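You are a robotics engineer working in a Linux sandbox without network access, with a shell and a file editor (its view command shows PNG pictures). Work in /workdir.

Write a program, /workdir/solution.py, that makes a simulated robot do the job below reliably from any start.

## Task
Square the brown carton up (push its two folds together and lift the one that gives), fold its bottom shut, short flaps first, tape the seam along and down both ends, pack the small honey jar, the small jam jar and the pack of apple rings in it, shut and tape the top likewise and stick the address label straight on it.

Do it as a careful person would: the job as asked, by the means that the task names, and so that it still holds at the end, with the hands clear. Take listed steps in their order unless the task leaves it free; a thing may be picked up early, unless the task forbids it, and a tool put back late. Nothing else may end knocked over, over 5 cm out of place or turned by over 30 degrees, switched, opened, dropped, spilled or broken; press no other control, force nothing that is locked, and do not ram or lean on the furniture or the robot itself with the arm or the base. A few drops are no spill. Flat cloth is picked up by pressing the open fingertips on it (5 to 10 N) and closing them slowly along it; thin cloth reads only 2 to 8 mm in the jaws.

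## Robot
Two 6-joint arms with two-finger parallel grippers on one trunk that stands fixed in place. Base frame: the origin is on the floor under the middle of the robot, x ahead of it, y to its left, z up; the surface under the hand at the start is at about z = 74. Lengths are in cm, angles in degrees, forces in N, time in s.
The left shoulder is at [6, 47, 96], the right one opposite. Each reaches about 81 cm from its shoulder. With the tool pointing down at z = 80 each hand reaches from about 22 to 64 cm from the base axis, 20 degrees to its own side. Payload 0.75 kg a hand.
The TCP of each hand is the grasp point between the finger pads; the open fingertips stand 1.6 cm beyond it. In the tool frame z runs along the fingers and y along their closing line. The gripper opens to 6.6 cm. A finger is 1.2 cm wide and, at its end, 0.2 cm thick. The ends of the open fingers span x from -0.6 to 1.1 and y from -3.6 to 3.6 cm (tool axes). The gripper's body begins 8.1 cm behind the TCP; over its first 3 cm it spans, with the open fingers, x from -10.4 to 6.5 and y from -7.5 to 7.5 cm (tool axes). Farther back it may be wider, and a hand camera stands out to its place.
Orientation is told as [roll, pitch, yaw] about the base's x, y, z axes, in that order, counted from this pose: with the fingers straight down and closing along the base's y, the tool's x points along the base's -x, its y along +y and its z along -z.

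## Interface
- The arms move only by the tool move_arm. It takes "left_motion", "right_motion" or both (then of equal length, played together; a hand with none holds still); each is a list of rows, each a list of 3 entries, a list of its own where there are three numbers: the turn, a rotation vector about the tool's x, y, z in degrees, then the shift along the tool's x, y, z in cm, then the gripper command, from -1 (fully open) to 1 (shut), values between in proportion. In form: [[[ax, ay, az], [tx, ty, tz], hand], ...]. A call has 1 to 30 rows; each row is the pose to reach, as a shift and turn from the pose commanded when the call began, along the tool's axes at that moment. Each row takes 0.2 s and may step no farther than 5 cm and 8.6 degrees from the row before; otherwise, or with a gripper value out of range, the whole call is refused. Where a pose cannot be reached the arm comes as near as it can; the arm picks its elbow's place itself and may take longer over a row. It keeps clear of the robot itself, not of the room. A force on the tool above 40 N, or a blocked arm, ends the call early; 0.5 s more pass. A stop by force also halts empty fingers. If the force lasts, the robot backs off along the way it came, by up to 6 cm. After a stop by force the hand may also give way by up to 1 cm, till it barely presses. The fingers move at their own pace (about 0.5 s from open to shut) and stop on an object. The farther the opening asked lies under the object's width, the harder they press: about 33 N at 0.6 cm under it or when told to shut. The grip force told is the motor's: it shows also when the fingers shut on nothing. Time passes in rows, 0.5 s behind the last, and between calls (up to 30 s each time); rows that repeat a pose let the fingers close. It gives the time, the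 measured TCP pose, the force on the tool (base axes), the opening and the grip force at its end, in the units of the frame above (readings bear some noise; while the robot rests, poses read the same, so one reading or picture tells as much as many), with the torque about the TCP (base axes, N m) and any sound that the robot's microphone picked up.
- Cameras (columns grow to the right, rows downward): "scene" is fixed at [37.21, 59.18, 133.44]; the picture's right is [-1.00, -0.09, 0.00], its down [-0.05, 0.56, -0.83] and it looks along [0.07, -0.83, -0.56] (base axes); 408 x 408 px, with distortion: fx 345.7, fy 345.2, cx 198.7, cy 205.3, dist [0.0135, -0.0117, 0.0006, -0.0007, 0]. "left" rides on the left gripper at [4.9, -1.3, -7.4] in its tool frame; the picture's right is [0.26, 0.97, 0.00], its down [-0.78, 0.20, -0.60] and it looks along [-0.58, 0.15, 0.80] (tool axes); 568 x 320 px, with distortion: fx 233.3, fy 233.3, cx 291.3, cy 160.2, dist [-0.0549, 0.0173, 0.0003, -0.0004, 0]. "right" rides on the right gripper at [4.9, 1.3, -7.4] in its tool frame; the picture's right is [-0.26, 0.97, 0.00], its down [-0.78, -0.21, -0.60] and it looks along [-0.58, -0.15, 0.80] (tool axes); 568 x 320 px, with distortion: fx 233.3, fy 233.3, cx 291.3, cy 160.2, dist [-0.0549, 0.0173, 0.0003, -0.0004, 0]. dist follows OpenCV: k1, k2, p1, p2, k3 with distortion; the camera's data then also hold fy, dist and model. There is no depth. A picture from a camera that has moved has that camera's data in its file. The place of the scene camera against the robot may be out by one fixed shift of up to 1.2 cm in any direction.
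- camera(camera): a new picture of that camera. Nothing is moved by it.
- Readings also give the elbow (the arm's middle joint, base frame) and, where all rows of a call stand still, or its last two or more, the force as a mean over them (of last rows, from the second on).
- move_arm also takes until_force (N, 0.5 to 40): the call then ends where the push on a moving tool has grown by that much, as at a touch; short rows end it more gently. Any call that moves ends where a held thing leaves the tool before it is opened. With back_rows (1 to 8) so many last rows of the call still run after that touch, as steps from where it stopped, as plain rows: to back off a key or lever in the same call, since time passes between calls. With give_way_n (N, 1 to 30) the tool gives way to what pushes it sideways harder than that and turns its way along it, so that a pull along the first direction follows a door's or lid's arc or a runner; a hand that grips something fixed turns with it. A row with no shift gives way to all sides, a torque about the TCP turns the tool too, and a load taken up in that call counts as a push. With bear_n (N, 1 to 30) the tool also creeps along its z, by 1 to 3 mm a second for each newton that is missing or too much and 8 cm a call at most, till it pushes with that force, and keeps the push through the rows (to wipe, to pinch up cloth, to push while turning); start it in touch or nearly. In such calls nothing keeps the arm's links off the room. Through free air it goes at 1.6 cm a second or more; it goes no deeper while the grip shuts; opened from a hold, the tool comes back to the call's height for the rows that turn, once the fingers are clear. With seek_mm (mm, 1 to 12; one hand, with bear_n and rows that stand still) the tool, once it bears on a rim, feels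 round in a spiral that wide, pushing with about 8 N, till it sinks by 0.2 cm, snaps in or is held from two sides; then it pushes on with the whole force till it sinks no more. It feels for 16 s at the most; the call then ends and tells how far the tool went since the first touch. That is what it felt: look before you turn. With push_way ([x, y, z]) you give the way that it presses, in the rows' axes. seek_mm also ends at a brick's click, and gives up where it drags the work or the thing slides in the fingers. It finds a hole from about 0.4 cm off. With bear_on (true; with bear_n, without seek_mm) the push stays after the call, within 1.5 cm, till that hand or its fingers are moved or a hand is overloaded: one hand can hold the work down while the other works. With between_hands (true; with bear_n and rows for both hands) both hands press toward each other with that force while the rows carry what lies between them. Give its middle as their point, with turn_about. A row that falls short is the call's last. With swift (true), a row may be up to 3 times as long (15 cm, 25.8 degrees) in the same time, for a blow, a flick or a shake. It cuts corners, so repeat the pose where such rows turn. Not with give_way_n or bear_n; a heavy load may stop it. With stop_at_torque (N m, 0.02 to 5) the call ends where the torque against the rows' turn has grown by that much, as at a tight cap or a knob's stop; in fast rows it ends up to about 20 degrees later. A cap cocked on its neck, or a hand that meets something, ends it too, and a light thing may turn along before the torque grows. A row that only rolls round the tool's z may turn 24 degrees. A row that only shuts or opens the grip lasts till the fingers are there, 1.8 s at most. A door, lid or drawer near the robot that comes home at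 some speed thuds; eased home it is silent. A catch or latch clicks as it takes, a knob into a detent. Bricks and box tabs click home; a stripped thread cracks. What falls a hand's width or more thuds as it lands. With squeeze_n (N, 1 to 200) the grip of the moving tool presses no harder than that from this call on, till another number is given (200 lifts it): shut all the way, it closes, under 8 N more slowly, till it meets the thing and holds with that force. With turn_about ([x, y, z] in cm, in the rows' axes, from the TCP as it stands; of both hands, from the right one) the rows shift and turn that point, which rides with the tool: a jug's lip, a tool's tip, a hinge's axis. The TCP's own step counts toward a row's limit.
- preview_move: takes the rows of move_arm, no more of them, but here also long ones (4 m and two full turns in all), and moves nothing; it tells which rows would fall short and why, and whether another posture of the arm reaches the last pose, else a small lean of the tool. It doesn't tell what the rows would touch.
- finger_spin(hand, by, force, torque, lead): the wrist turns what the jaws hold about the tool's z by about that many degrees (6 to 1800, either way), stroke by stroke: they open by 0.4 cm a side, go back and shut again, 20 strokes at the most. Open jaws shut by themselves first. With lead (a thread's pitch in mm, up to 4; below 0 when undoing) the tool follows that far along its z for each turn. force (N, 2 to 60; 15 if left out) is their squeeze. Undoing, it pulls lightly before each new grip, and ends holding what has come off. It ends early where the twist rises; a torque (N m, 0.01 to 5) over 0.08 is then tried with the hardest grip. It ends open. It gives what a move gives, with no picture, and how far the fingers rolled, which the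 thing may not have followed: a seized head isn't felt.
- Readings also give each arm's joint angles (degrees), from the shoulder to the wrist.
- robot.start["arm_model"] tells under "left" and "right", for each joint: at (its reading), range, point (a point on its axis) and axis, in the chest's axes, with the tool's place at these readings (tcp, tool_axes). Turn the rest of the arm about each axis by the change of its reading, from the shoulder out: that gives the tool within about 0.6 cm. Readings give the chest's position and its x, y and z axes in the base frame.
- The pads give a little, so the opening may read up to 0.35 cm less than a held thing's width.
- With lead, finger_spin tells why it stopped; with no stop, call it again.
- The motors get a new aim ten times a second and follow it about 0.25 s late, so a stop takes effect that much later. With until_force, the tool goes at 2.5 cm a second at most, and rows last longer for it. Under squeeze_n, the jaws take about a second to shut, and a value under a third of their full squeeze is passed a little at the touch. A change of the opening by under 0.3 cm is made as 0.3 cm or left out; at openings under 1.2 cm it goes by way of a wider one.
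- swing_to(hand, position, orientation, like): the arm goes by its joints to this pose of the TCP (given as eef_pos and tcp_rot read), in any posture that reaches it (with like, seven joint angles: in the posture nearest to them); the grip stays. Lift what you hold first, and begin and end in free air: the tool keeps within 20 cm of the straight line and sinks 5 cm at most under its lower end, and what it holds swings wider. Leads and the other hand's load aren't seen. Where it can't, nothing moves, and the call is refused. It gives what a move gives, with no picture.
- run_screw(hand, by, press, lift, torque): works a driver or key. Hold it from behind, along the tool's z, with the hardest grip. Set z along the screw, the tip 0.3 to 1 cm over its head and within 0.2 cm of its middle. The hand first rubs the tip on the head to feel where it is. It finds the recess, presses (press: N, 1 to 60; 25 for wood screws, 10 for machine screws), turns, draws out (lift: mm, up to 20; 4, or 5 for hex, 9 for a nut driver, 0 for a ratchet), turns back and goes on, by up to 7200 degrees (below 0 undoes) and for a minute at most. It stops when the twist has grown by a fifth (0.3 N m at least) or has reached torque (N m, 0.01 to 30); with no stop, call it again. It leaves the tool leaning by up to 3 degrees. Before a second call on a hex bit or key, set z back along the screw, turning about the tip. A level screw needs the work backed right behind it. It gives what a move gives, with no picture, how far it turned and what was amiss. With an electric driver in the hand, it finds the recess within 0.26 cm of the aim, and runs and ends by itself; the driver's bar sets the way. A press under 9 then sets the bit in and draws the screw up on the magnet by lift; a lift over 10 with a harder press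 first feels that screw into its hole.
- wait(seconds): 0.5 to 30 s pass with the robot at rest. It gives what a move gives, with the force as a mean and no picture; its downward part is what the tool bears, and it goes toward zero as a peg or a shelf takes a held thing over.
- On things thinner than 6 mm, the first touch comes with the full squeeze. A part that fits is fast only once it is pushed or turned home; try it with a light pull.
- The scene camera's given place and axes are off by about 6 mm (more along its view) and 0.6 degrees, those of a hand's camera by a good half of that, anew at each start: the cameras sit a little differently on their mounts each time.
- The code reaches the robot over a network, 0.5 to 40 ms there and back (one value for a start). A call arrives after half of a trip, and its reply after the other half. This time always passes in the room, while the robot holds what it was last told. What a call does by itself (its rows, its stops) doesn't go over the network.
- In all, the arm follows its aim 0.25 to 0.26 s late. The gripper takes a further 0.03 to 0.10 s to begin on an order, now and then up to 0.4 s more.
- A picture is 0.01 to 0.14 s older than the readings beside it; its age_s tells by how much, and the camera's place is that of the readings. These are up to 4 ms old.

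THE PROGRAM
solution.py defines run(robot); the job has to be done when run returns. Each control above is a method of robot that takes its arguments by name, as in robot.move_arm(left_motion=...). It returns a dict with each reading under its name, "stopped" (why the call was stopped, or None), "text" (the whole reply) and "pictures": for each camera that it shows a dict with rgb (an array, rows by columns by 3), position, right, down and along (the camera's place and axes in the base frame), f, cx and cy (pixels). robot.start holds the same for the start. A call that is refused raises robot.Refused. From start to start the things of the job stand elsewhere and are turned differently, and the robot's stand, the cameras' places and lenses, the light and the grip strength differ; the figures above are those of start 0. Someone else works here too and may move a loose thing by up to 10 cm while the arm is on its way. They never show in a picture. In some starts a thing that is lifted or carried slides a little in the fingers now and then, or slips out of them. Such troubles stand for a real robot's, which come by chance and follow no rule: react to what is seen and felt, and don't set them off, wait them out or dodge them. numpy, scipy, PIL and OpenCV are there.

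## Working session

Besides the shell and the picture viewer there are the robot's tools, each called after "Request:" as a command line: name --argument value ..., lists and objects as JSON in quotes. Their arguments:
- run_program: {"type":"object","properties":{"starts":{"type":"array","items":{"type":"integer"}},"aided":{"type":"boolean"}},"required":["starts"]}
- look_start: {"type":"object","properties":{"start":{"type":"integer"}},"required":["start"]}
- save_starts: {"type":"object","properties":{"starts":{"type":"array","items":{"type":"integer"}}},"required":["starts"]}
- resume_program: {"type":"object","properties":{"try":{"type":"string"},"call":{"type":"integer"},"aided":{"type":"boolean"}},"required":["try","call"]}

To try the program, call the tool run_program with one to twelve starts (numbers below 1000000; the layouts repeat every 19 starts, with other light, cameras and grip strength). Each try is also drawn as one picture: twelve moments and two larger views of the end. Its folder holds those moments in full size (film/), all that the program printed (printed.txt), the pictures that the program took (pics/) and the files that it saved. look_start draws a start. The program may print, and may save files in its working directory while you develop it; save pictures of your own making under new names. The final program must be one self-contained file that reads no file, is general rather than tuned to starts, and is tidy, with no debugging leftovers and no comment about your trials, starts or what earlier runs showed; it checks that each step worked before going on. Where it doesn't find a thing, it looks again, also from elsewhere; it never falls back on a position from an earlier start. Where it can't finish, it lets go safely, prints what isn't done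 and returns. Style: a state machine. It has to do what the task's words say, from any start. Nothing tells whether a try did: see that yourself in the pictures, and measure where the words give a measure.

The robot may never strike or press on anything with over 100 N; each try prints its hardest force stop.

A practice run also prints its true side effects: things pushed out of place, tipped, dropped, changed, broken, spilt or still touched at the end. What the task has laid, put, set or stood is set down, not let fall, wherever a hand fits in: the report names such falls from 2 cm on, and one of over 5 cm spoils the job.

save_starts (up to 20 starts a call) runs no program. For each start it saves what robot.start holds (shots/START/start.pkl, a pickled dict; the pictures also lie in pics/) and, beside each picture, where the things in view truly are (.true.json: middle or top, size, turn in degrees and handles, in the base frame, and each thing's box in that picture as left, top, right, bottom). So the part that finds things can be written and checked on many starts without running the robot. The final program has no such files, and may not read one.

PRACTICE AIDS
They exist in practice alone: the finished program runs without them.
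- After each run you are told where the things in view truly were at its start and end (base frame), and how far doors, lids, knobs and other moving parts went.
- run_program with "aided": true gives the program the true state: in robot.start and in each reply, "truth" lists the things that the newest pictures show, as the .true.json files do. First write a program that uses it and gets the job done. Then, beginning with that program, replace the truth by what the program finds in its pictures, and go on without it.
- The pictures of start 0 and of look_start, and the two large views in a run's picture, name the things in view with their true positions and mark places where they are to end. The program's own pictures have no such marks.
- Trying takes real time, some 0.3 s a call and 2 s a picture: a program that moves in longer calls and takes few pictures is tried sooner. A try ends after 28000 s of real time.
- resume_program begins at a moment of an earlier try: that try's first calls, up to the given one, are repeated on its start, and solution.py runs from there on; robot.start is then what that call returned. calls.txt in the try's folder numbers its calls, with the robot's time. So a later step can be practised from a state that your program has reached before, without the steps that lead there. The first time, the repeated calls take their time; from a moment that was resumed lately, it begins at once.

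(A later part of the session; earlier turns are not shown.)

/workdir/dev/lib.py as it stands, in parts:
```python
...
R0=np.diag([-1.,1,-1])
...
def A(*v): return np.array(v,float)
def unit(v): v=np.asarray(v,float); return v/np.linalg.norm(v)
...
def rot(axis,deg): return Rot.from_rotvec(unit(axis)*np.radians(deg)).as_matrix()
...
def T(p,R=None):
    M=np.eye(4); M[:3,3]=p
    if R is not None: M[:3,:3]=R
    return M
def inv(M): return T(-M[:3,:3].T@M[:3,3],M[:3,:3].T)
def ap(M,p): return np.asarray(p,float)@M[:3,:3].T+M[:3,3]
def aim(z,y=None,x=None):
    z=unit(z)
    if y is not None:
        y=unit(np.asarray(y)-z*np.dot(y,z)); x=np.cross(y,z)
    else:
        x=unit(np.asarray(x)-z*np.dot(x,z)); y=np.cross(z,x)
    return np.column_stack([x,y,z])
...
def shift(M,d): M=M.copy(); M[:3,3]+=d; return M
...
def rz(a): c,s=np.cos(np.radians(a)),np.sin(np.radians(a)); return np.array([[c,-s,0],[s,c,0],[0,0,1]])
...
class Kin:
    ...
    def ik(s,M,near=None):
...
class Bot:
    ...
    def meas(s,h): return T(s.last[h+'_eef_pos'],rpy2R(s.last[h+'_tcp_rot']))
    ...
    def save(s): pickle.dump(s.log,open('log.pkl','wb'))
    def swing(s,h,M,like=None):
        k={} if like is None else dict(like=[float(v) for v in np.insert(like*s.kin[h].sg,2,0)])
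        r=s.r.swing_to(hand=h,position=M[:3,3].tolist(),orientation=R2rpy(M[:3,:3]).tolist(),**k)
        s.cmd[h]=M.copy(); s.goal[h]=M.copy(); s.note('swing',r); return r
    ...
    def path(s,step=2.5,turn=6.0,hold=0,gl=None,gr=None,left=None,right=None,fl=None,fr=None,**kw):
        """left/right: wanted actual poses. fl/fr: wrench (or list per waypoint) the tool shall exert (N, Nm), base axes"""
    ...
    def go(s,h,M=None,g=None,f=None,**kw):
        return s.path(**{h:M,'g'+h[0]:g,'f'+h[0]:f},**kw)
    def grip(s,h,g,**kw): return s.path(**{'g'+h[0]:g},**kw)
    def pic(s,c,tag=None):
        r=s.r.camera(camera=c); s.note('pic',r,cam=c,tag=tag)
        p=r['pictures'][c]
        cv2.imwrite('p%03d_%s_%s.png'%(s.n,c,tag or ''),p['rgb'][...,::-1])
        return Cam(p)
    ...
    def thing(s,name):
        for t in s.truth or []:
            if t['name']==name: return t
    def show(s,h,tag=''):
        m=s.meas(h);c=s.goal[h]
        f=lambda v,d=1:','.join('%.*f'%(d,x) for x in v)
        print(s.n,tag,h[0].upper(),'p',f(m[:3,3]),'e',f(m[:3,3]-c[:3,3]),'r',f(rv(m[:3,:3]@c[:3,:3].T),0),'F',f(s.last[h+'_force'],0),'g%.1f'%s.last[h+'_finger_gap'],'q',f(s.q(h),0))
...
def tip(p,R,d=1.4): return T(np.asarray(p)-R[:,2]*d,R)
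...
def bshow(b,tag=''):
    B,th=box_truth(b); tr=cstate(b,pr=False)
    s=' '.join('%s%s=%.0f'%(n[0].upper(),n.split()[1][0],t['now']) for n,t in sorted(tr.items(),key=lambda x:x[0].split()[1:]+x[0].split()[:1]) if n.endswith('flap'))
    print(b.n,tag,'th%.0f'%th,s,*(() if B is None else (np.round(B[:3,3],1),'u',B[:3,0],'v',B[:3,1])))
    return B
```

```bash
cd /workdir; cat dev/lib.py
```

```text
import numpy as np, pickle, cv2, os, glob, copy
from scipy.spatial.transform import Rotation as Rot
np.set_printoptions(precision=2,suppress=True,linewidth=170)
R0=np.diag([-1.,1,-1])
X,Y,Z=np.eye(3)
def A(*v): return np.array(v,float)
def unit(v): v=np.asarray(v,float); return v/np.linalg.norm(v)
def rpy2R(r): return Rot.from_euler('xyz',r,degrees=True).as_matrix()@R0
def R2rpy(R): return Rot.from_matrix(R@R0).as_euler('xyz',degrees=True)
def rot(axis,deg): return Rot.from_rotvec(unit(axis)*np.radians(deg)).as_matrix()
def rv(R): return Rot.from_matrix(R).as_rotvec(degrees=True)
def Rv(v): return Rot.from_rotvec(v,degrees=True).as_matrix()
def T(p,R=None):
    M=np.eye(4); M[:3,3]=p
    if R is not None: M[:3,:3]=R
    return M
def inv(M): return T(-M[:3,:3].T@M[:3,3],M[:3,:3].T)
def ap(M,p): return np.asarray(p,float)@M[:3,:3].T+M[:3,3]
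def aim(z,y=None,x=None):
    z=unit(z)
    if y is not None:
        y=unit(np.asarray(y)-z*np.dot(y,z)); x=np.cross(y,z)
    else:
        x=unit(np.asarray(x)-z*np.dot(x,z)); y=np.cross(z,x)
    return np.column_stack([x,y,z])
def lerp(Ma,Mb,s):
    return T(Ma[:3,3]+(Mb[:3,3]-Ma[:3,3])*s, Ma[:3,:3]@Rv(rv(Ma[:3,:3].T@Mb[:3,:3])*s))
def about(point,axis,deg):
    R=rot(axis,deg); return T(point-R@point,R)
def shift(M,d): M=M.copy(); M[:3,3]+=d; return M
def ortho(R):
    u,s,vt=np.linalg.svd(R); return u@vt

def rx(a): c,s=np.cos(np.radians(a)),np.sin(np.radians(a)); return np.array([[1,0,0],[0,c,-s],[0,s,c]])
def ry(a): c,s=np.cos(np.radians(a)),np.sin(np.radians(a)); return np.array([[c,0,s],[0,1,0],[-s,0,c]])
def rz(a): c,s=np.cos(np.radians(a)),np.sin(np.radians(a)); return np.array([[c,-s,0],[s,c,0],[0,0,1]])
def wrap(a): return (a+180)%360-180
RT=ry(-90)@R0
class Kin:
    L1,L2,L3,BEND=30.585,30.0,19.972,11.225
    rng=np.array([[-175,175],[-104,70],[2,178],[-175,175],[-105,126],[-175,175.]])
    def __init__(s,h):
        s.sh=A(6,47 if h=='left' else -47,96); s.sg=A(-1,1,1,-1,1,-1) if h=='left' else np.ones(6)
    def chain(s,q):
        R1=rz(q[0]); el=s.sh+R1@ry(q[1]+s.BEND)@Z*s.L1; R3=R1@ry(q[1]+q[2]-90); wr=el+R3[:,0]*s.L2
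        R4=R3@rx(q[3]); R5=R4@ry(q[4]); R=R5@rx(q[5])@RT
        return T(wr+R[:,2]*s.L3,R),np.array([s.sh,s.sh,el,wr,wr,wr]),np.array([Z,R1[:,1],R1[:,1],R3[:,0],R4[:,1],R5[:,0]])
    def fk(s,q): return s.chain(q)[0]
    def jac(s,q,at=None):
        M,p,a=s.chain(q)
        return np.vstack([np.cross(a,(M[:3,3] if at is None else at)-p).T/100,a.T])
    def ik(s,M,near=None):
        d=M[:3,3]-M[:3,2]*s.L3-s.sh; D=np.linalg.norm(d)
        if D>s.L1+s.L2-.02: return None
        q1=np.degrees(np.arctan2(d[1],d[0])); dip=np.degrees(np.arctan2(np.hypot(d[0],d[1]),d[2]))
        a=np.degrees(np.arccos((s.L1**2+D*D-s.L2**2)/(2*s.L1*D))); c=np.degrees(np.arccos((s.L2**2+D*D-s.L1**2)/(2*s.L2*D)))
        q2=dip-a-s.BEND; q3=dip+c-q2
        W=(rz(q1)@ry(q2+q3-90)).T@M[:3,:3]@RT.T
        q5=np.degrees(np.arccos(np.clip(W[0,0],-1,1))); q4=np.degrees(np.arctan2(W[1,0],-W[2,0])); q6=np.degrees(np.arctan2(W[0,1],W[0,2]))
        q=A(q1,q2,q3,q4,q5,q6)
        if near is None: return q
        opts=[q,A(q1,q2,q3,q4+180,-q5,q6+180)]
        opts=[near+wrap(o-near) for o in opts]
        return min(opts,key=lambda o:np.abs(o-near).sum())
    def margin(s,q):
        if q is None: return -99
        m=np.minimum(q-s.rng[:,0],s.rng[:,1]-q); m[2]=min(m[2],q[2]-22)
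        return m.min()
MID=A(0,-1.03,-.33,0,0,0); PLAY=A(.17,1.0,.45,.28,.3,.22); STIFF=A(2.9,4.3,3.6,1.15,1.8,.38)

CAMT={}
for h,sg in (('left',-1),('right',1)):
    CAMT[h]=T([4.9,1.3*sg,-7.4],ortho(np.array([[-0.26*sg,0.97,0],[-0.78,-0.205*sg,-0.6],[-0.58,-0.15*sg,0.8]]).T))

class Cam:
    def __init__(s,p):
        s.rgb=p.get('rgb'); s.M=T(p['position'],ortho(np.column_stack([p['right'],p['down'],p['along']])))
        s.K=np.array([[p['f'],0,p['cx']],[0,p.get('fy',p['f']),p['cy']],[0,0,1.]]); s.dist=np.array(p.get('dist',np.zeros(5)),float)
    def proj(s,P,M=None):
        c=ap(inv(s.M if M is None else M),np.atleast_2d(P))
        x,y=c[:,0]/c[:,2],c[:,1]/c[:,2]; r2=np.minimum(x*x+y*y,3); k1,k2,p1,p2,k3=s.dist
        g=1+k1*r2+k2*r2**2+k3*r2**3
        xd=x*g+2*p1*x*y+p2*(r2+2*x*x); yd=y*g+p1*(r2+2*y*y)+2*p2*x*y
        return np.column_stack([s.K[0,0]*xd+s.K[0,2],s.K[1,1]*yd+s.K[1,2]])
    def rays(s,uv):
        n=cv2.undistortPointsIter(np.atleast_2d(np.asarray(uv,float)).reshape(-1,1,2),s.K,s.dist,None,None,(3,30,1e-9)).reshape(-1,2)
        return np.column_stack([n,np.ones(len(n))])@s.M[:3,:3].T
    def onz(s,uv,z):
        d=s.rays(uv); o=s.M[:3,3]
        return o+d*((z-o[2])/d[:,2])[:,None]

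class Bot:
    wide=150
    def __init__(s,robot,state=None):
        s.r=robot; s.last=robot.start; s.log=[]; s.n=0; s.truth=robot.start.get('truth')
        s.kin={h:Kin(h) for h in ('left','right')}
        if state:
            run,n=state; e=[e for e in pickle.load(open(glob.glob('/workdir/runs/%s*/log.pkl'%run)[0],'rb')) if e['n']==n][0]
            s.last=e['last']; s.cmd=e['cmd']; s.g=e['g']; s.goal=e['goal']; s.load=e['load']; s.dir=e['dir']; s.n=n; s.mem=e.get('mem',{}); s.truth=s.truth or e['reply'].get('truth')
        else:
            s.cmd={h:s.meas(h) for h in s.kin}; s.goal=dict(s.cmd); s.g={h:-1. for h in s.cmd}; s.load={h:np.zeros(6) for h in s.cmd}; s.dir={h:np.zeros(6) for h in s.cmd}; s.mem={}
    def meas(s,h): return T(s.last[h+'_eef_pos'],rpy2R(s.last[h+'_tcp_rot']))
    def q(s,h):
        q=np.array(s.last[h+'_joint angles'])[[0,1,3,4,5,6]]*s.kin[h].sg
        f=s.kin[h].ik(s.meas(h),q)
        return q if f is None or abs(f-q).max()>1 else f
    def note(s,kind,r,**k):
        s.n+=1
        if 'clock' in r and 'left_eef_pos' in r: s.last=r
        if 'truth' in r: s.truth=r['truth']
        s.log.append(copy.deepcopy(dict(kind=kind,n=s.n,reply={a:b for a,b in r.items() if a not in('text',)},last={a:b for a,b in s.last.items() if a not in('text','pictures','truth')},cmd=s.cmd,g=s.g,goal=s.goal,load=s.load,dir=s.dir,mem=s.mem,**k)))
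        extra=[l for l in r['text'].split('\n') if not l.startswith(('clock','left_','right_','chest','left joints','right joints','taken','stops so far'))]
        if extra: print('   !!',s.n,kind,' | '.join(extra)[:s.wide])
    def save(s): pickle.dump(s.log,open('log.pkl','wb'))
    def swing(s,h,M,like=None):
        k={} if like is None else dict(like=[float(v) for v in np.insert(like*s.kin[h].sg,2,0)])
        r=s.r.swing_to(hand=h,position=M[:3,3].tolist(),orientation=R2rpy(M[:3,:3]).tolist(),**k)
        s.cmd[h]=M.copy(); s.goal[h]=M.copy(); s.note('swing',r); return r
    def sync(s):
        for h in s.cmd: s.swing(h,s.meas(h))
    def path(s,step=2.5,turn=6.0,hold=0,gl=None,gr=None,left=None,right=None,fl=None,fr=None,**kw):
        """left/right: wanted actual poses. fl/fr: wrench (or list per waypoint) the tool shall exert (N, Nm), base axes"""
        ways={h:([w] if isinstance(w,np.ndarray) and w.ndim==2 else list(w)) for h,w in (('left',left),('right',right)) if w is not None}
        for h,g,f in(('left',gl,fl),('right',gr,fr)):
            if g is not None: s.g[h]=g
            if g is not None or f is not None: ways.setdefault(h,None)
        n=max([len(w) for w in ways.values() if w]+[1]); loads={}
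        for h in ways:
            if not ways[h]: ways[h]=[s.goal[h]]
            ways[h]=ways[h]+[ways[h][-1]]*(n-len(ways[h]))
            f={'left':fl,'right':fr}[h]
            f=np.atleast_2d(s.load[h] if f is None else np.array(f,float))
            if f.shape[1]==1: f=np.zeros((1,3))
            f=np.pad(f,((0,0),(0,6-f.shape[1]))); loads[h]=list(f)+[f[-1]]*(n-len(f))
        want={h:[] for h in ways}; prev={h:(s.goal[h],s.load[h]) for h in ways}
        for i in range(n):
            m=1
            for h in ways:
                D=inv(prev[h][0])@ways[h][i]
                m=max(m,int(np.ceil(np.linalg.norm(D[:3,3])/step-1e-6)),int(np.ceil(np.linalg.norm(rv(D[:3,:3]))/turn-1e-6)),int(np.ceil(np.linalg.norm(loads[h][i]-prev[h][1])/2)))
            for h in ways:
                want[h]+=[(lerp(prev[h][0],ways[h][i],(j+1)/m),prev[h][1]+(loads[h][i]-prev[h][1])*(j+1)/m) for j in range(m)]; prev[h]=(ways[h][i],loads[h][i])
        rows={}
        for h in ways:
            k=s.kin[h]; q=s.q(h); rows[h]=[]; d=s.dir[h].copy()
            for M,f in want[h]:
                qn=k.ik(M,q)
                if qn is None or k.margin(qn)<-15 or (qn<k.rng[:,0]).any() or (qn>k.rng[:,1]).any(): raise RuntimeError('unreachable %s %s %s'%(h,M[:3,3],qn))
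                mv=np.abs(qn-q)>.06; d=np.where(mv,np.sign(qn-q),d); q=np.where(mv,qn,q)
                qc=qn+MID+PLAY*d+k.jac(qn).T@f/STIFF
                rows[h].append(k.fk(np.clip(qc,k.rng[:,0]+.1,k.rng[:,1]-.1)))
            s.dir[h]=d; s.goal[h],s.load[h]=want[h][-1]
        out={h:[] for h in ways}; prev={h:s.cmd[h] for h in ways}
        for i in range(len(next(iter(rows.values())))):
            m=1
            for h in ways:
                D=inv(prev[h])@rows[h][i]; m=max(m,int(np.ceil(np.linalg.norm(D[:3,3])/4.9)),int(np.ceil(np.linalg.norm(rv(D[:3,:3]))/8.4)))
            for h in ways: out[h]+=[lerp(prev[h],rows[h][i],(j+1)/m) for j in range(m)]; prev[h]=rows[h][i]
        rows=out
        for h in ways: rows[h]+=[rows[h][-1]]*hold
        N=len(next(iter(rows.values())))
        for a in range(0,N,30):
            args={}
            for h in ways:
                Ci=inv(s.cmd[h]); args[h+'_motion']=[[rv((Ci@M)[:3,:3]).tolist(),(Ci@M)[:3,3].tolist(),float(s.g[h])] for M in rows[h][a:a+30]]
            r=s.r.move_arm(**args,**kw)
            for h in ways: s.cmd[h]=rows[h][a:a+30][-1].copy()
            s.last=r
            for h in ways:
                if r['stopped'] or (h+' hand out of reach') in r['text']: s.cmd[h]=s.meas(h); s.goal[h]=s.meas(h); s.load[h]=np.zeros(6)
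            s.note('move',r)
            if r['stopped']: break
        return r
    def go(s,h,M=None,g=None,f=None,**kw):
        return s.path(**{h:M,'g'+h[0]:g,'f'+h[0]:f},**kw)
    def grip(s,h,g,**kw): return s.path(**{'g'+h[0]:g},**kw)
    def pic(s,c,tag=None):
        r=s.r.camera(camera=c); s.note('pic',r,cam=c,tag=tag)
        p=r['pictures'][c]
        cv2.imwrite('p%03d_%s_%s.png'%(s.n,c,tag or ''),p['rgb'][...,::-1])
        return Cam(p)
    def wait(s,t): r=s.r.wait(seconds=t); s.note('wait',r); return r
    def thing(s,name):
        for t in s.truth or []:
            if t['name']==name: return t
    def show(s,h,tag=''):
        m=s.meas(h);c=s.goal[h]
        f=lambda v,d=1:','.join('%.*f'%(d,x) for x in v)
        print(s.n,tag,h[0].upper(),'p',f(m[:3,3]),'e',f(m[:3,3]-c[:3,3]),'r',f(rv(m[:3,:3]@c[:3,:3].T),0),'F',f(s.last[h+'_force'],0),'g%.1f'%s.last[h+'_finger_gap'],'q',f(s.q(h),0))
def look_pose(h,eye,target,down):
    z=unit(np.asarray(target,float)-eye); y=unit(np.asarray(down)-z*np.dot(down,z))
    return T(eye,np.column_stack([np.cross(y,z),y,z]))@inv(CAMT[h])
def body_points():
    pts=[[0,0,1.6],[0,3.6,1.6],[0,-3.6,1.6]]
    for x in(-10.4,6.5):
        for y in(-7.5,7.5):
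            for z in(-8.1,-11.1): pts.append([x,y,z])
    pts+= [[0,0,-20]]
    return np.array(pts,float)
def cstate(b,tag='',pr=True):
    tr={t['name'][13:]:t for t in b.truth if t['name'].startswith('brown carton')}
    s=' '.join('%s%s=%.0f'%(n.split()[0][0].upper(),n.split()[1][0],t['now']) for n,t in sorted(tr.items(),key=lambda x:x[0].split()[1:]+x[0].split()[:1]) if 'now' in t)
    c=tr.get('')
    if pr: print(b.n,tag,'t=%.0f'%b.last['clock'],s,(c['centre'],c['yaw'],c['tilt']) if c else '',tr['inside']['top'] if 'inside' in tr else '')
    return tr
def flat_frame(b):
    t=b.thing('brown carton inside'); y=np.radians(t['yaw'])
    u=A(np.cos(y),np.sin(y),0); v=np.cross(Z,u); o=np.array(t['top'])+4.2*v; o[2]=74
    return T(o,np.column_stack([u,v,Z]))
def tip(p,R,d=1.4): return T(np.asarray(p)-R[:,2]*d,R)
def frame_of(t,key='centre'): return T(t[key],rz(t['yaw']))
def kabsch(a,b):
    a,b=np.array(a),np.array(b); ma,mb=a.mean(0),b.mean(0); u,s,vt=np.linalg.svd((b-mb).T@(a-ma)); R=u@np.diag([1,1,np.linalg.det(u@vt)])@vt
    return T(mb-R@ma,R)
def walls(th):
    """wall frames in the box frame (centre of the tube): x along the wall, y = v, z inward"""
    c,s=np.cos(np.radians(th)),np.sin(np.radians(th)); out={}
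    for n,mid,d in(('front',A(-7*c,0,-7*s),X),('right',A(10,0,0),A(c,0,s)),('back',A(7*c,0,7*s),-X),('left',A(-10,0,0),-A(c,0,s))):
        z=np.cross(d,Y); out[n]=T(mid-.175*z,np.column_stack([d,Y,z]))
    return out
def box_truth(b):
    tr=cstate(b,pr=False); th=[tr[k]['now'] for k in('left wall','right wall') if k in tr]+[180-tr[k]['now'] for k in('back wall',) if k in tr]
    th=th[0] if th else 90; W=walls(th); a=[];p=[]
    for n,t in tr.items():
        w=n.split()
        if n=='': a.append(W['front'][:3,3]); p.append(t['centre'])
        elif n.endswith('wall'): a.append(W[w[0]][:3,3]); p.append(t['centre'])
        elif n.endswith('flap'):
            sg=1 if w[1]=='top' else -1; h=4.8 if w[0] in('front','back') else 4.42; f=np.radians(t['now'])
            a+=[ap(W[w[0]],[0,sg*(h+3.58*np.cos(f)),3.58*np.sin(f)]),ap(W[w[0]],[0,sg*h,0])]; p+=[t['centre'],t['pivot']]
    if len(a)<4: return None,th
    return kabsch(a,p),th
def bshow(b,tag=''):
    B,th=box_truth(b); tr=cstate(b,pr=False)
    s=' '.join('%s%s=%.0f'%(n[0].upper(),n.split()[1][0],t['now']) for n,t in sorted(tr.items(),key=lambda x:x[0].split()[1:]+x[0].split()[:1]) if n.endswith('flap'))
    print(b.n,tag,'th%.0f'%th,s,*(() if B is None else (np.round(B[:3,3],1),'u',B[:3,0],'v',B[:3,1])))
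    return B
```

```bash
cd /workdir; cat dev/exp_square.py; echo ------; cat dev/exp_stand.py; echo -----; cat solution.py; echo ----; cat dev/dry.py; cat dev/crop.py; ls runs; ls start0 start0/pics
```

```text
import sys; sys.path.insert(0,'/workdir/dev')
from lib import *
def run(robot):
    b=Bot(robot)
    try: main(b)
    finally: b.save()
def ang(b):
    t=cstate(b,pr=False)
    a=[t[k]['now'] for k in('left wall','right wall') if k in t]+[180-t[k]['now'] for k in('back wall',) if k in t]
    return round(a[0],1) if a else None, t['']['tilt'] if '' in t else None
def main(b):
    b.sync()
    C=flat_frame(b); u,v=C[:3,0],C[:3,1]
    def RL(a): return aim(-Z*np.cos(np.radians(a))+u*np.sin(np.radians(a)),x=-u)
    def RR(a): return aim(-Z*np.cos(np.radians(a))-u*np.sin(np.radians(a)),x=u)
    al,ar=20,25
    L=lambda x,z,a=al: tip(ap(C,[x,0,z]),RL(a),1.6); R=lambda x,z,a=ar: tip(ap(C,[x,0,z]),RR(a),1.6)
    b.path(left=[L(-11.5,5),L(-11.5,1.5)],right=[R(25.5,5),R(25.5,1.5)],gl=-.2,gr=-.2)
    b.path(left=L(-11.5,-.1),right=R(25.5,-.1),step=.6)
    zl=b.meas('left')[2,3]-L(0,0)[2,3]+.05; zr=b.meas('right')[2,3]-R(0,0)[2,3]+.05
    b.path(left=L(-10.6,zl),right=R(24.6,zr),step=.5)
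    b.path(fl=u*19-Z*4,fr=-u*33,hold=1); print(b.last['left_force'],b.last['right_force'])
    for th,F in((5,33),(8,30),(12,24),(17,17),(24,11),(32,8),(45,6),(60,5),(75,4),(85,4),(95,4),(105,4),(120,4),(135,4),(145,4)):
        c,s=np.cos(np.radians(th)),np.sin(np.radians(th))
        a=np.interp(th,[20,90],[20,48]); sh=np.interp(th,[0,90],[0,8])
        Rr=RR(np.interp(th,[0,30,85],[25,20,-25])); d=np.interp(th,[0,30],[.7,1.6])
        P=ap(C,[sh+10+14*c+.35*s,0,.35+14*s+.3*s]); Mr=T(P-Rr@A(-.6-d*.36,0,1.6-d),Rr)
        if th<=85: r=b.path(left=L(-10.6+sh,.1+.6*np.sin(np.radians(a)),a),right=Mr,fl=u*min(F,19)-Z*4,fr=-u*F-Z*np.interp(th,[30,85],[0,5]),step=.5,hold=1)
        else:
            if th==95:
                b.path(right=Mr,fr=-u*3-Z*8,step=.5); b.path(left=[shift(b.goal['left'],-u*4+Z*4),shift(b.goal['left'],-u*8+Z*22-v*8)],fl=0)
            b.path(right=Mr,fr=-u*2-Z*8,step=.5)
        print(th,F,ang(b),(inv(C)@b.meas('left')@T([0,0,1.6]))[:3,3],(inv(b.goal['right'])@b.meas('right'))[:3,3],b.last['right_force'])
        if th>=12 and (ang(b)[0] or 9)<4: return
        if th in(85,145): b.pic('scene');b.pic('left');b.pic('right')
    b.path(fr=0); print(ang(b))
    for i in range(4):
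        b.path(right=shift(b.goal['right'],u*3+Z*3),step=1); print(ang(b))
    b.wait(5); print(ang(b)); b.pic('scene')
    b.wait(30); print(ang(b))
------
import sys; sys.path.insert(0,'/workdir/dev')
from lib import *
def run(robot):
    b=Bot(robot,('019',37))
    try: main(b)
    finally: b.save()
def main(b):
    b.pic('scene'); B=bshow(b); u,v,w=B[:3,:3].T
    R=aim(v,x=u); M=tip(ap(B,[0,-6.5,7.175]),R,1.6)
    P=M@T([0,0,-9])
    b.go('right',T([30,-30,106],R0),g=-.6); b.swing('right',shift(P,Z*6),like=b.kin['right'].ik(P)); b.show('right')
    b.go('right',[P,M],step=1.5); b.pic('right'); b.grip('right',1,hold=4); b.show('right'); bshow(b,'grip')
    H=inv(B)@M
    c=B[:3,3]; way=[]
    for a in np.linspace(0,90,7)[1:]:
        r=np.radians(a); Rb=rot(u,-a)@B[:3,:3]
        way.append(T([c[0]-8*a/90,c[1],74+7.4*np.cos(r)+12*np.sin(r)+2],Rb)@H)
    b.go('right',way[:3],step=1.5,turn=4); bshow(b,'45'); b.go('right',way[3:],step=1.5,turn=4); bshow(b,'90'); b.pic('scene')
    E=np.column_stack([-X,-Z,-Y])
    b.go('right',T([39,-16,88],E)@H,step=1.5,turn=4); bshow(b,'yaw'); b.show('right')
    b.go('right',T([39,-16,85.9],E)@H,step=.5); bshow(b,'down')
    b.grip('right',-.5,hold=2); b.go('right',shift(b.goal['right'],Z*8)); bshow(b,'free'); b.pic('scene'); b.pic('right')
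-----
import sys; sys.path.insert(0,'/workdir/dev')
from lib import *
def run(robot):
    b=Bot(robot,('026',52))
    try: main(b)
    finally: b.save()
def sc(a): return np.sin(np.radians(a)),np.cos(np.radians(a))
def fang(b,n):
    t=b.thing('brown carton %s flap'%n); return t and t['now']
def main(b):
    b.pic('scene'); c=A(38.1,-16.2,90.75)
    s,k=sc(32); d=A(0,s,k); RL=aim(-d,x=-X); hinge=c+A(-2,7.175,0)
    top=hinge+Z*7.15
    b.go('right',T([40,-24,104],R0))
    b.go('left',[tip(top+d*6,RL,1.6),tip(top-d*2.7,RL,1.6)],g=-.6,step=1.5); b.grip('left',1,hold=3); bshow(b,'pinch')
    b.go('left',tip(hinge+d*4.5,RL,1.6),step=.5); bshow(b,'spread'); b.show('left')
    for name,inw,plan in(('left bottom',-X,(45,70,90,110,125,140)),('right bottom',X,(140,))):
        h=c-inw*10.175+A(0,1.2,-.38)
        def P(f,r=4.5):
            s,k=sc(f); return tip(h+r*(inw*s+Z*k)+(-inw*k+Z*s)*(.175+.6*abs(k)),R0,1.6)
        b.go('right',[tip(h+Z*9+inw*2,aim(A(.2,.2,-1),y=Y),1.6),tip(h+Z*9-inw*2.7,aim(A(.2,.2,-1),y=Y),1.6),P(-25)],g=-.3); f0=-25
        for f in plan:
            b.go('right',[P(a) for a in np.linspace(f0,f,int((f-f0)/10)+2)[1:]],step=.6); a=fang(b,name); e=b.meas('right')[:3,3]-b.goal['right'][:3,3]; F=b.last['right_force']
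            if f==140: bshow(b,'max'); b.pic('right')
            f0=max(-25,f-80); b.go('right',[P(a) for a in np.linspace(f,f0,9)[1:]],step=1); print(f,a,'->',fang(b,name),e,F)
        b.go('right',tip(h+Z*9+inw*3,aim(A(.2,.2,-1),y=Y),1.6)); bshow(b,'done')
    b.pic('scene'); b.pic('right')
----
"""dry.py RUN [CALL]: runs solution.py on a kinematic fake robot, with the truth of that run"""
import sys,os,runpy; sys.path.insert(0,'/workdir/dev')
from lib import *
class Fake:
    class Refused(Exception): pass
    def __init__(s,run,n):
        log=pickle.load(open(glob.glob('/workdir/runs/%s*/log.pkl'%run)[0],'rb')); s.tr={}
        e=[x for x in log if x['n']==n][0] if n else log[0]
        for x in (log[::-1] if not n else [x for x in log if x['n']<=n]):
            for t in x['reply'].get('truth',[]): s.tr[t['name']]=t
        s.pics={x['cam']:x['reply']['pictures'][x['cam']] for x in log if x['kind']=='pic'}
        s.st=dict(e['last']); s.cmd=dict(e['cmd']); s.k={h:Kin(h) for h in s.cmd}
        s.q={h:np.array(s.st[h+'_joint angles'])[[0,1,3,4,5,6]]*s.k[h].sg for h in s.cmd}; s.start=s.rep(); s.worst={}
    def rep(s): return dict(s.st,truth=list(s.tr.values()),text='',stopped=None,pictures={})
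    def put(s,h,M,off=MID,like=None):
        q=s.k[h].ik(M,s.q[h] if like is None else like); s.cmd[h]=M
        if q is None: print('DRY out of reach',h,M[:3,3]); return
        if like is None and abs(q-s.q[h]).max()>25: print('DRY joint jump',h,s.q[h],q)
        s.q[h]=q; m=s.k[h].fk(q-off)
        s.st[h+'_eef_pos']=m[:3,3].tolist(); s.st[h+'_tcp_rot']=R2rpy(m[:3,:3]).tolist(); s.st[h+'_joint angles']=np.insert((q-off)*s.k[h].sg,2,0).tolist()
    def move_arm(s,left_motion=None,right_motion=None,**k):
        for h,m in(('left',left_motion),('right',right_motion)):
            if m:
                C=s.cmd[h]
                for r in m: s.put(h,C@T(r[1],Rv(r[0])))
                n=len(m)
        s.st['clock']+=.2*n+.5
        return s.rep()
    def swing_to(s,hand,position,orientation,like=None):
        s.put(hand,T(position,rpy2R(orientation)),0*MID,s.q[hand] if like is None else np.array(like)[[0,1,3,4,5,6]]*s.k[hand].sg); return s.rep()
    def camera(s,camera): return dict(s.rep(),pictures={camera:s.pics.get(camera) or dict(rgb=np.zeros((9,9,3),'uint8'),position=[0,0,0],right=X,down=Y,along=Z,f=1,cx=0,cy=0)})
    def wait(s,seconds): return s.rep()
os.makedirs('/tmp/dry',exist_ok=True); os.chdir('/tmp/dry')
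import io,contextlib
buf=io.StringIO()
try:
    with contextlib.redirect_stdout(buf): f=Fake(sys.argv[1],int(sys.argv[2]) if len(sys.argv)>2 else 0); runpy.run_path('/workdir/solution.py')['run'](f)
    print('dry ok, t=%.0f'%f.st['clock'])
except Exception as e:
    import traceback; print('DRY FAIL',[x.lineno for x in traceback.extract_tb(e.__traceback__) if 'lib.py' not in x.filename][2:],repr(e))
L=buf.getvalue().split('\n'); print('\n'.join(L if os.environ.get('V') else [l for l in L if 'DRY' in l][:5]))
"""crop.py RUN scale cols  pat:x0,y0,x1,y1[:f] ..."""
import sys,glob,os,cv2,numpy as np
r=sys.argv[1]; r=sorted(glob.glob('/workdir/runs/*'),key=os.path.getmtime)[-1] if r=='-' else glob.glob('/workdir/runs/%s_*'%r)[0]
ims=[]
for a in sys.argv[4:]:
    p=a.split(':'); 
    for f in sorted(glob.glob(r+'/p*%s*.png'%p[0])):
        im=cv2.imread(f)
        if len(p)>1 and p[1]: x0,y0,x1,y1=map(int,p[1].split(',')); im=im[y0:y1,x0:x1]
        if len(p)>2: im=im[::-1,::-1]
        s=float(sys.argv[2]); im=cv2.resize((255*(im/255.)**.8).astype('uint8'),None,fx=s,fy=s,interpolation=cv2.INTER_CUBIC if s>1 else cv2.INTER_AREA)
        cv2.putText(im,os.path.basename(f)[1:-4],(2,12),0,.4,(0,255,255)); ims.append(im)
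c=int(sys.argv[3]); H=max(i.shape[0] for i in ims); W=max(i.shape[1] for i in ims)
ims=[np.pad(i,((0,H-i.shape[0]),(0,W-i.shape[1]),(0,0))) for i in ims]; ims+=[ims[0]*0]*(-len(ims)%c)
cv2.imwrite('/workdir/view/a.png',np.vstack([np.hstack(ims[i:i+c]) for i in range(0,len(ims),c)]))
002_start0
003_start0
004_start0
005_start0
006_start0
007_start0
008_start18
009_start18
010_start18
010_start5
011_start18
012_start18
013_start0
014_start18
015_start18
016_start18
017_start18
018_start18
019_start18
020_start18
021_start18
022_start18
023_start18
024_start18
025_start18
026_start18
027_start18
start0:
pics

start0/pics:
000_left.json
000_left.png
000_right.json
000_right.png
000_scene.json
000_scene.png
```

View /workdir/start0/pics/000_scene.png

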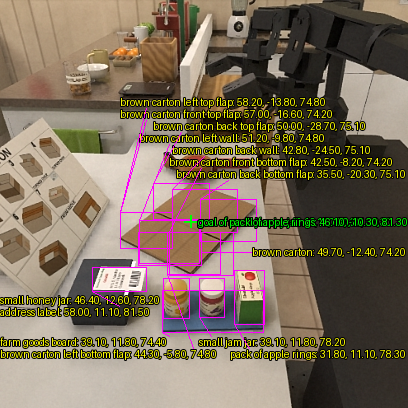

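```bash
cd /workdir
cat > solution.py <<'E'
import sys; sys.path.insert(0,'/workdir/dev')
from lib import *
def run(robot):
    b=Bot(robot,('026',52))
    try: main(b)
    finally: b.save()
def sc(a): return np.sin(np.radians(a)),np.cos(np.radians(a))
def fang(b,n):
    t=b.thing('brown carton %s flap'%n); return t and t['now']
def main(b):
    b.pic('scene'); B=bshow(b)
    b.go('right',T([40,-22,104],R0),g=-.3)
    for name,sg,plan in(('right bottom',1,(60,90,105,120,135,150)),('left bottom',-1,(140,))):
        b.pic('scene'); B=bshow(b); inw=-sg*unit(B[:3,0]*A(1,1,0)); side=np.cross(Z,inw)*sg
        h=B[:3,3]-inw*10.175+Z*4.42
        def P(f,r=None):
            s,k=sc(f); l=np.interp(f,[30,80],[22,0]); r=r or np.interp(f,[0,60,120],[6.8,4.8,3.4])
            R=aim(-Z*sc(l)[1]-inw*sc(l)[0],y=side)
            return tip(h+r*(inw*s+Z*k)+(-inw*k+Z*s)*.175-inw*.6*np.sign(k),R,1.6)
        b.go('right',[P(-8,10),P(-8,7.6)]); f0=0
        for f in plan:
            b.go('right',[P(a) for a in np.linspace(f0,f,int((f-f0)/10)+2)],step=.6); a=fang(b,name); e=b.meas('right')[:3,3]-b.goal['right'][:3,3]; F=b.last['right_force']
            bshow(b,'at %d'%f)
            if f>=140: b.pic('right')
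            f0=max(0,f-70); b.go('right',[P(a) for a in np.linspace(f,f0,8)[1:]],step=1); print(f,a,'->',fang(b,name),e,F)
        b.go('right',tip(h+Z*10+inw*3,aim(A(.2,.1,-1),y=Y),1.6)); bshow(b,'done')
    b.pic('scene'); b.pic('right')
E
python dev/dry.py 026 52
```

```text
dry ok, t=167
```

Request:
resume_program --try "026_start18" --call 52 --aided true

```text
start 18: the program ran to its end; ended at 168 s after 27 calls; force stops 0; side effects: none; picture: runs/028_start18/film.png
truly, at the start (base frame, cm): brown carton middle [45.4, -8.2, 74.2], turned -89.0 degrees; small honey jar middle [47.6, 20.8, 78.2], turned -74.0 degrees; brown carton inside top [41.2, -8.2, 81.3], turned -89.0 degrees; small jam jar middle [40.6, 18.8, 78.2], turned -74.0 degrees; pack of apple rings middle [33.5, 16.8, 78.3], turned -74.0 degrees; address label middle [57.8, 16.5, 81.5], turned -90.0 degrees; brown carton left bottom flap middle [37.3, -5.2, 74.8], turned to 0.0 degrees (shut 90.0, open 0.0); brown carton front bottom flap middle [37.0, -8.3, 74.2], turned to 0.0 degrees (shut 90.0, open 0.0); brown carton back bottom flap middle [37.1, -22.2, 75.1], turned to 0.0 degrees (shut 90.0, open 0.0); brown carton left wall middle [45.3, -5.2, 74.8], turned to 2.0 degrees (shut 90.0, open 0.0); brown carton right bottom flap middle [37.5, -25.3, 74.4], turned to -0.0 degrees (shut 90.0, open 0.0); brown carton back wall middle [45.5, -22.2, 75.1], turned to 178.0 degrees (shut 90.0, open 0.0); farm goods board middle [40.6, 18.8, 74.4], turned -74.0 degrees; brown carton right wall middle [45.5, -25.2, 74.4], turned to 2.0 degrees (shut 90.0, open 0.0); brown carton left top flap middle [53.3, -5.1, 74.8], turned to 0.0 degrees (shut 90.0, open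 0.0); brown carton front top flap middle [53.8, -8.1, 74.2], turned to 0.0 degrees (shut 90.0, open 0.0)
truly, at the end (base frame, cm): brown carton middle [36.4, -9.7, 85.9], turned -172.0 degrees; small honey jar middle [47.6, 20.8, 78.2], turned -74.0 degrees; brown carton inside top [37.5, -16.8, 90.1], turned -172.0 degrees; small jam jar middle [40.6, 18.8, 78.2], turned -74.0 degrees; pack of apple rings middle [33.5, 16.8, 78.3], turned -74.0 degrees; address label middle [57.8, 16.5, 81.5], turned -90.0 degrees; brown carton left bottom flap middle [47.0, -15.4, 93.9], turned to 0.4 degrees (shut 90.0, open 0.0); brown carton front bottom flap middle [36.4, -9.7, 94.3], turned to 0.4 degrees (shut 90.0, open 0.0); brown carton left wall middle [47.0, -15.4, 85.9], turned to 85.6 degrees (shut 90.0, open 0.0); brown carton back bottom flap middle [37.4, -23.9, 94.3], turned to 1.4 degrees (shut 90.0, open 0.0); brown carton back wall middle [37.5, -24.0, 85.9], turned to 94.4 degrees (shut 90.0, open 0.0); brown carton left top flap middle [47.0, -15.4, 77.9], turned to 0.0 degrees (shut 90.0, open 0.0); brown carton right bottom flap middle [27.7, -18.2, 93.8], turned to 14.3 degrees (shut 90.0, open 0.0); brown carton front top flap middle [36.4, -9.7, 77.5], turned to 0.6 degrees (shut 90.0, open 0.0); brown carton right wall middle [26.9, -18.3, 85.9], turned to 85.6 degrees (shut 90.0, open 0.0); brown carton back top flap middle [37.5, -24.0, 77.5], turned to -0.2 degrees (shut 90.0, open 0.0)
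truly, parts that move: brown carton left bottom flap turns from 90 (shut) to 0 (open) degrees: 0 at the start, -0.5 to 0.4 on the way, 0.4 at the end; brown carton front bottom flap turns from 90 (shut) to 0 (open) degrees: 0 at the start, 0 to 0.4 on the way, 0.4 at the end; brown carton back bottom flap turns from 90 (shut) to 0 (open) degrees: 0 at the start, 0 to 1.4 on the way, 1.4 at the end; brown carton left wall turns from 90 (shut) to 0 (open) degrees: 2 at the start, 2 to 87.5 on the way, 85.6 at the end; brown carton right bottom flap turns from 90 (shut) to 0 (open) degrees: -0 at the start, -0 to 17.6 on the way, 14.3 at the end; brown carton back wall turns from 90 (shut) to 0 (open) degrees: 178 at the start, 92.5 to 178 on the way, 94.4 at the end; brown carton right wall turns from 90 (shut) to 0 (open) degrees: 2 at the start, 2 to 87.5 on the way, 85.6 at the end; brown carton left top flap turns from 90 (shut) to 0 (open) degrees: 0 at the start, 0 to 0 on the way, 0 at the end
53  th88 Bb=1 Fb=0 Lb=0 Rb=0 Bt=0 Ft=0 Lt=0 Rt=-0 [ 38.1 -16.2  85.9] u [-1. -0.  0.] v [-0.  0. -1.]
55  th88 Bb=1 Fb=0 Lb=0 Rb=0 Bt=0 Ft=0 Lt=0 [ 38.1 -16.2  85.9] u [-1. -0. -0.] v [ 0.  0. -1.]
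57 at 60 th87 Bb=1 Fb=0 Lb=-0 Rb=18 Bt=-0 Ft=1 Lt=0 Rt=-0 [ 42.6 -15.9  85.9] u [-1.   -0.04 -0.  ] v [ 0. -0. -1.]
60 17.6 -> 14.3 [ 0.03  0.01 -0.15] [6.5, 7.0, 2.0]
59 at 90 th87 Bb=1 Fb=0 Lb=-0 Rb=16 Bt=-0 Ft=1 Lt=0 Rt=-0 [ 42.7 -15.9  85.9] u [-1.   -0.04  0.  ] v [-0.  0. -1.]
90 16.0 -> 14.4 [-0.03 -0.1  -0.16] [0.2, 2.0, 3.7]
61 at 105 th87 Bb=1 Fb=0 Lb=-0 Rb=14 Bt=-0 Ft=1 Lt=0 Rt=-0 [ 44.  -15.8  85.9] u [-1.   -0.07  0.  ] v [-0. -0. -1.]
105 14.4 -> 14.4 [ 0.1  -0.06 -0.01] [0.0, 0.1, 3.3]
63 at 120 th86 Bb=1 Fb=0 Lb=-0 Rb=14 Bt=-0 Ft=1 Lt=0 Rt=-0 [ 44.  -15.8  85.9] u [-1.   -0.07 -0.  ] v [ 0. -0. -1.]
120 14.4 -> 14.4 [ 0.11 -0.04 -0.14] [1.2, 1.1, 3.2]
65 at 135 th86 Bb=1 Fb=0 Lb=-0 Rb=14 Bt=-0 Ft=1 Lt=0 Rt=-0 [ 44.  -15.8  85.9] u [-1.   -0.07 -0.  ] v [ 0. -0. -1.]
135 14.4 -> 14.4 [ 0.02 -0.11 -0.05] [1.9, 0.1, 2.5]
67 at 150 th86 Bb=1 Fb=0 Lb=-0 Rb=14 Bt=-0 Ft=1 Lt=0 Rt=-0 [ 44.1 -15.8  85.9] u [-1.   -0.07  0.  ] v [-0.  0. -1.]
150 14.4 -> 14.4 [ 0.02 -0.09 -0.27] [6.0, 6.8, -1.9]
70 done th86 Bb=1 Fb=0 Lb=-0 Rb=14 Bt=-0 Ft=1 Rt=-0 [ 44.1 -15.8  85.9] u [-1.   -0.07  0.  ] v [-0.  0. -1.]
71  th86 Bb=1 Fb=0 Lb=-0 Rb=14 Bt=-0 Ft=1 Rt=-0 [ 44.1 -15.8  85.9] u [-1.   -0.07  0.  ] v [-0.  0. -1.]
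74 at 140 th86 Bb=1 Fb=0 Lb=-0 Rb=14 Bt=-0 Ft=1 Lt=0 [ 37.2 -17.   86.1] u [-0.99 -0.16  0.02] v [-0.02 -0.   -1.  ]
140 -0.5 -> 0.4 [-0.14  0.08 -0.09] [-11.4, -7.6, 0.0]
77 done th86 Bb=1 Fb=0 Lb=0 Rb=14 Bt=-0 Ft=1 Lt=0 [ 36.9 -16.8  85.9] u [-0.99 -0.15 -0.  ] v [ 0. -0. -1.]
```

```bash
cd /workdir
cat > solution.py <<'E'
import sys; sys.path.insert(0,'/workdir/dev')
from lib import *
def run(robot):
    b=Bot(robot,('019',37))
    try: main(b)
    finally: b.save()
def sc(a): return np.sin(np.radians(a)),np.cos(np.radians(a))
def fang(b,n):
    t=b.thing('brown carton %s flap'%n); return t and t['now']
def main(b):
    b.pic('scene'); B=bshow(b); u,v,w=B[:3,:3].T
    R=aim(v,x=u); M=tip(ap(B,[0,-6.5,7.175]),R,1.6)
    P=M@T([0,0,-9])
    b.go('right',T([30,-30,106],R0),g=-.6); b.swing('right',shift(P,Z*6),like=b.kin['right'].ik(P))
    b.go('right',[P,M],step=1.5); b.grip('right',1,hold=4)
    H=inv(B)@M
    c=B[:3,3]; way=[]
    for a in np.linspace(0,90,7)[1:]:
        r=np.radians(a); Rb=rot(u,-a)@B[:3,:3]
        way.append(T([c[0]-10*a/90,c[1],74+7.4*np.cos(r)+12*np.sin(r)+2],Rb)@H)
    b.go('right',way,step=1.5,turn=4)
    E=rz(30)@np.column_stack([-Y,-Z,X])
    b.go('right',T([37,-17,88],E)@H,step=1.5,turn=4)
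    b.go('right',T([37,-17,85.9],E)@H,step=.5)
    b.grip('right',-.5,hold=2); b.go('right',shift(b.goal['right'],Z*8)); b.pic('scene'); B=bshow(b,'free')
    u=unit(B[:3,0]*A(1,1,0))
    def P(hand,f,r=None,l=None):
        inw=u if hand=='left' else -u; h=B[:3,3]-inw*10.175+Z*4.42
        s,k=sc(f); l=(40 if hand=='left' else 10) if l is None else l; r=r or 4.5
        R=aim(-Z*sc(l)[1]+inw*sc(l)[0],x=-inw)
        return tip(h+r*(inw*s+Z*k)+(-inw*k+Z*s)*(.175+.6*abs(sc(f+l)[1])),R,1.6)
    b.path(left=[shift(P('left',-25),Z*8),P('left',-25)],right=[shift(P('right',-25),Z*8),P('right',-25)],gl=0,gr=0); f0=-25
    b.pic('left'); b.pic('right')
    def sweep(f0,f,**k):
        an=np.linspace(f0,f,int(abs(f-f0)/10)+2)[1:]; b.path(left=[P('left',a) for a in an],right=[P('right',a) for a in an],**k)
    for f in (30,60,90,105):
        sweep(f0,f,step=.6); bshow(b,'at %d'%f); f0=max(-15,f-80)
        if f==90: b.pic('scene')
        sweep(f,f0,step=1); bshow(b,'  rel')
    b.go('left',shift(P('left',-25),Z*8))
    for f in (110,125,140,155):
        b.go('right',[P('right',a,3.3,0) for a in np.linspace(f0,f,9)],step=.6); bshow(b,'at %d'%f); b.show('right'); f0=f-80
        b.go('right',[P('right',a,3.3,0) for a in np.linspace(f,f0,9)],step=1); print('  rel',fang(b,'right bottom'))
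    b.pic('scene')
E
python dev/dry.py 019 37
```

```text
dry ok, t=157
```

Request:
resume_program --try "019_start18" --call 37 --aided true

```text
start 18: the program ran to its end; ended at 160 s after 33 calls; force stops 0; side effects: parcel left top is still touched; parcel back bottom is still touched; parcel right bottom is still touched; parcel left bottom is still touched; parcel front bottom is still touched; picture: runs/029_start18/film.png
truly, at the start (base frame, cm): brown carton middle [45.4, -8.2, 74.2], turned -89.0 degrees; small honey jar middle [47.6, 20.8, 78.2], turned -74.0 degrees; brown carton inside top [41.2, -8.2, 81.3], turned -89.0 degrees; small jam jar middle [40.6, 18.8, 78.2], turned -74.0 degrees; pack of apple rings middle [33.5, 16.8, 78.3], turned -74.0 degrees; address label middle [57.8, 16.5, 81.5], turned -90.0 degrees; brown carton left bottom flap middle [37.3, -5.2, 74.8], turned to 0.0 degrees (shut 90.0, open 0.0); brown carton front bottom flap middle [37.0, -8.3, 74.2], turned to 0.0 degrees (shut 90.0, open 0.0); brown carton back bottom flap middle [37.1, -22.2, 75.1], turned to 0.0 degrees (shut 90.0, open 0.0); brown carton left wall middle [45.3, -5.2, 74.8], turned to 2.0 degrees (shut 90.0, open 0.0); brown carton right bottom flap middle [37.5, -25.3, 74.4], turned to -0.0 degrees (shut 90.0, open 0.0); brown carton back wall middle [45.5, -22.2, 75.1], turned to 178.0 degrees (shut 90.0, open 0.0); farm goods board middle [40.6, 18.8, 74.4], turned -74.0 degrees; brown carton right wall middle [45.5, -25.2, 74.4], turned to 2.0 degrees (shut 90.0, open 0.0); brown carton left top flap middle [53.3, -5.1, 74.8], turned to 0.0 degrees (shut 90.0, open 0.0); brown carton front top flap middle [53.8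, -8.1, 74.2], turned to 0.0 degrees (shut 90.0, open 0.0)
truly, at the end (base frame, cm): brown carton middle [27.8, -15.7, 89.1], turned -16.0 degrees; small honey jar middle [47.6, 20.8, 78.2], turned -74.0 degrees; brown carton inside top [31.1, -12.1, 95.9], turned -16.0 degrees; small jam jar middle [40.6, 18.8, 78.2], turned -74.0 degrees; pack of apple rings middle [33.5, 16.8, 78.3], turned -74.0 degrees; address label middle [57.8, 16.5, 81.5], turned -90.0 degrees; brown carton right bottom flap middle [42.5, -17.6, 95.3], turned to -3.8 degrees (shut 90.0, open 0.0); brown carton back bottom flap middle [37.5, -9.5, 101.6], turned to -5.4 degrees (shut 90.0, open 0.0); brown carton left bottom flap middle [24.1, -12.2, 101.4], turned to 6.9 degrees (shut 90.0, open 0.0); brown carton right wall middle [41.4, -13.2, 88.7], turned to 75.5 degrees (shut 90.0, open 0.0); brown carton back wall middle [36.3, -5.3, 94.4], turned to 104.5 degrees (shut 90.0, open 0.0); brown carton left wall middle [22.8, -7.8, 94.8], turned to 75.5 degrees (shut 90.0, open 0.0); brown carton front bottom flap middle [28.6, -20.6, 95.9], turned to -9.8 degrees (shut 90.0, open 0.0); brown carton left top flap middle [21.9, -3.6, 88.1], turned to 1.9 degrees (shut 90.0, open 0.0); brown carton back top flap middle [35.3, -1.0, 87.3], turned to 1.2 degrees (shut 90.0, open 0.0); brown carton right top flap middle [40.4, -9.0, 82.0], turned to -0.0 degrees (shut 90.0, open 0.0)
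truly, parts that move: brown carton left bottom flap turns from 90 (shut) to 0 (open) degrees: 0 at the start, 0 to 40.7 on the way, 6.9 at the end; brown carton front bottom flap turns from 90 (shut) to 0 (open) degrees: 0 at the start, -18.2 to 0.4 on the way, -9.8 at the end; brown carton back bottom flap turns from 90 (shut) to 0 (open) degrees: 0 at the start, -13.2 to 0.7 on the way, -5.4 at the end; brown carton left wall turns from 90 (shut) to 0 (open) degrees: 2 at the start, 2 to 88.7 on the way, 75.5 at the end; brown carton right bottom flap turns from 90 (shut) to 0 (open) degrees: -0 at the start, -3.9 to 13.7 on the way, -3.8 at the end; brown carton back wall turns from 90 (shut) to 0 (open) degrees: 178 at the start, 91.3 to 178 on the way, 104.5 at the end; brown carton right wall turns from 90 (shut) to 0 (open) degrees: 2 at the start, 2 to 88.7 on the way, 75.5 at the end; brown carton left top flap turns from 90 (shut) to 0 (open) degrees: 0 at the start, 0 to 1.9 on the way, 1.9 at the end
38  th89 Bb=0 Fb=0 Lb=0 Rb=0 Bt=0 Ft=0 Lt=0 Rt=-0 [ 46.2 -18.1  81.4] u [ 0.02 -1.   -0.  ] v [ 1.    0.02 -0.  ]
48 free th88 Bb=-0 Fb=0 Lb=0 Rb=0 Bt=0 Lt=0 Rt=-0 [ 37.8 -18.2  85.9] u [ 0.51 -0.86 -0.  ] v [ 0.  0. -1.]
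52 at 30 th84 Bb=-0 Fb=0 Lb=23 Rb=13 Ft=0 Lt=0 Rt=-0 [ 37.6 -18.1  85.9] u [ 0.61 -0.79  0.  ] v [ 0.  0. -1.]
53   rel th83 Bb=-0 Fb=0 Lb=8 Rb=1 Ft=0 Lt=0 Rt=-0 [ 37.5 -18.1  85.9] u [ 0.63 -0.78  0.  ] v [ 0. -0. -1.]
54 at 60 th67 Bb=-3 Fb=-17 Lb=41 Rb=14 Ft=-0 Lt=0 Rt=-0 [ 39.  -16.7  85.9] u [ 0.81 -0.59  0.  ] v [ 0. -0. -1.]
55   rel th74 Bb=-1 Fb=-9 Lb=18 Rb=2 Ft=-0 Lt=-0 Rt=0 [ 38.6 -20.   86. ] u [ 0.87 -0.49  0.01] v [ 0.01 -0.01 -1.  ]
56 at 90 th43 Bb=-5 Fb=-15 Lb=21 Rb=9 Bt=-0 Lt=-0 Rt=0 [ 35.5 -18.9  85.9] u [ 0.99 -0.15  0.  ] v [ 0.  0. -1.]
58   rel th75 Bb=-13 Fb=-11 Lb=17 Rb=1 Ft=-1 Rt=0 [ 36. -18.  88.] u [ 0.96 -0.28  0.07] v [ 0.1   0.09 -0.99]
59 at 105 th42 Bb=-6 Fb=-18 Lb=25 Rb=10 Ft=1 Rt=0 [ 35.5 -18.6  85.9] u [ 0.99 -0.16 -0.  ] v [-0.  0. -1.]
60   rel th63 Bb=-11 Fb=-12 Lb=20 Rb=-0 Ft=1 Rt=0 [ 36.3 -17.   88.2] u [ 0.97 -0.24  0.11] v [ 0.15  0.17 -0.97]
62 at 110 th80 Bb=-8 Fb=-10 Lb=9 Rb=-2 Ft=1 Rt=0 [ 31.9 -10.1  91.2] u [ 0.9  -0.25 -0.35] v [-0.15  0.58 -0.8 ]
62  R p 41.5,-24.4,91.2 e 0.2,-0.2,0.0 r -0,-0,-0 F 1,0,4 g3.3 q 33,17,96,-0,67,-88
  rel -2.2
64 at 125 th84 Bb=-8 Fb=-9 Lb=8 Rb=-2 Ft=1 Rt=0 [ 31.8 -10.1  90.8] u [ 0.89 -0.26 -0.38] v [-0.17  0.59 -0.79]
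64  R p 41.6,-24.5,90.4 e 0.1,-0.2,-0.1 r -0,-0,0 F 1,2,4 g3.3 q 33,18,97,-1,66,-88
  rel -2.2
66 at 140 th87 Bb=-7 Fb=-9 Lb=8 Rb=-2 Ft=1 Rt=0 [ 31.7 -10.3  90.5] u [ 0.87 -0.27 -0.41] v [-0.19  0.59 -0.78]
66  R p 41.7,-24.8,89.8 e 0.1,-0.1,-0.0 r -0,-0,0 F -0,1,4 g3.3 q 32,18,97,-0,65,-89
  rel -2.5
68 at 155 th88 Bb=-7 Fb=-9 Lb=8 Rb=-4 Ft=2 Rt=-0 [ 31.7 -10.4  90.5] u [ 0.87 -0.27 -0.41] v [-0.19  0.59 -0.79]
68  R p 42.0,-25.1,89.4 e 0.1,0.1,0.1 r -0,-0,0 F 1,2,5 g3.3 q 31,18,98,-0,64,-89
  rel -3.8
```

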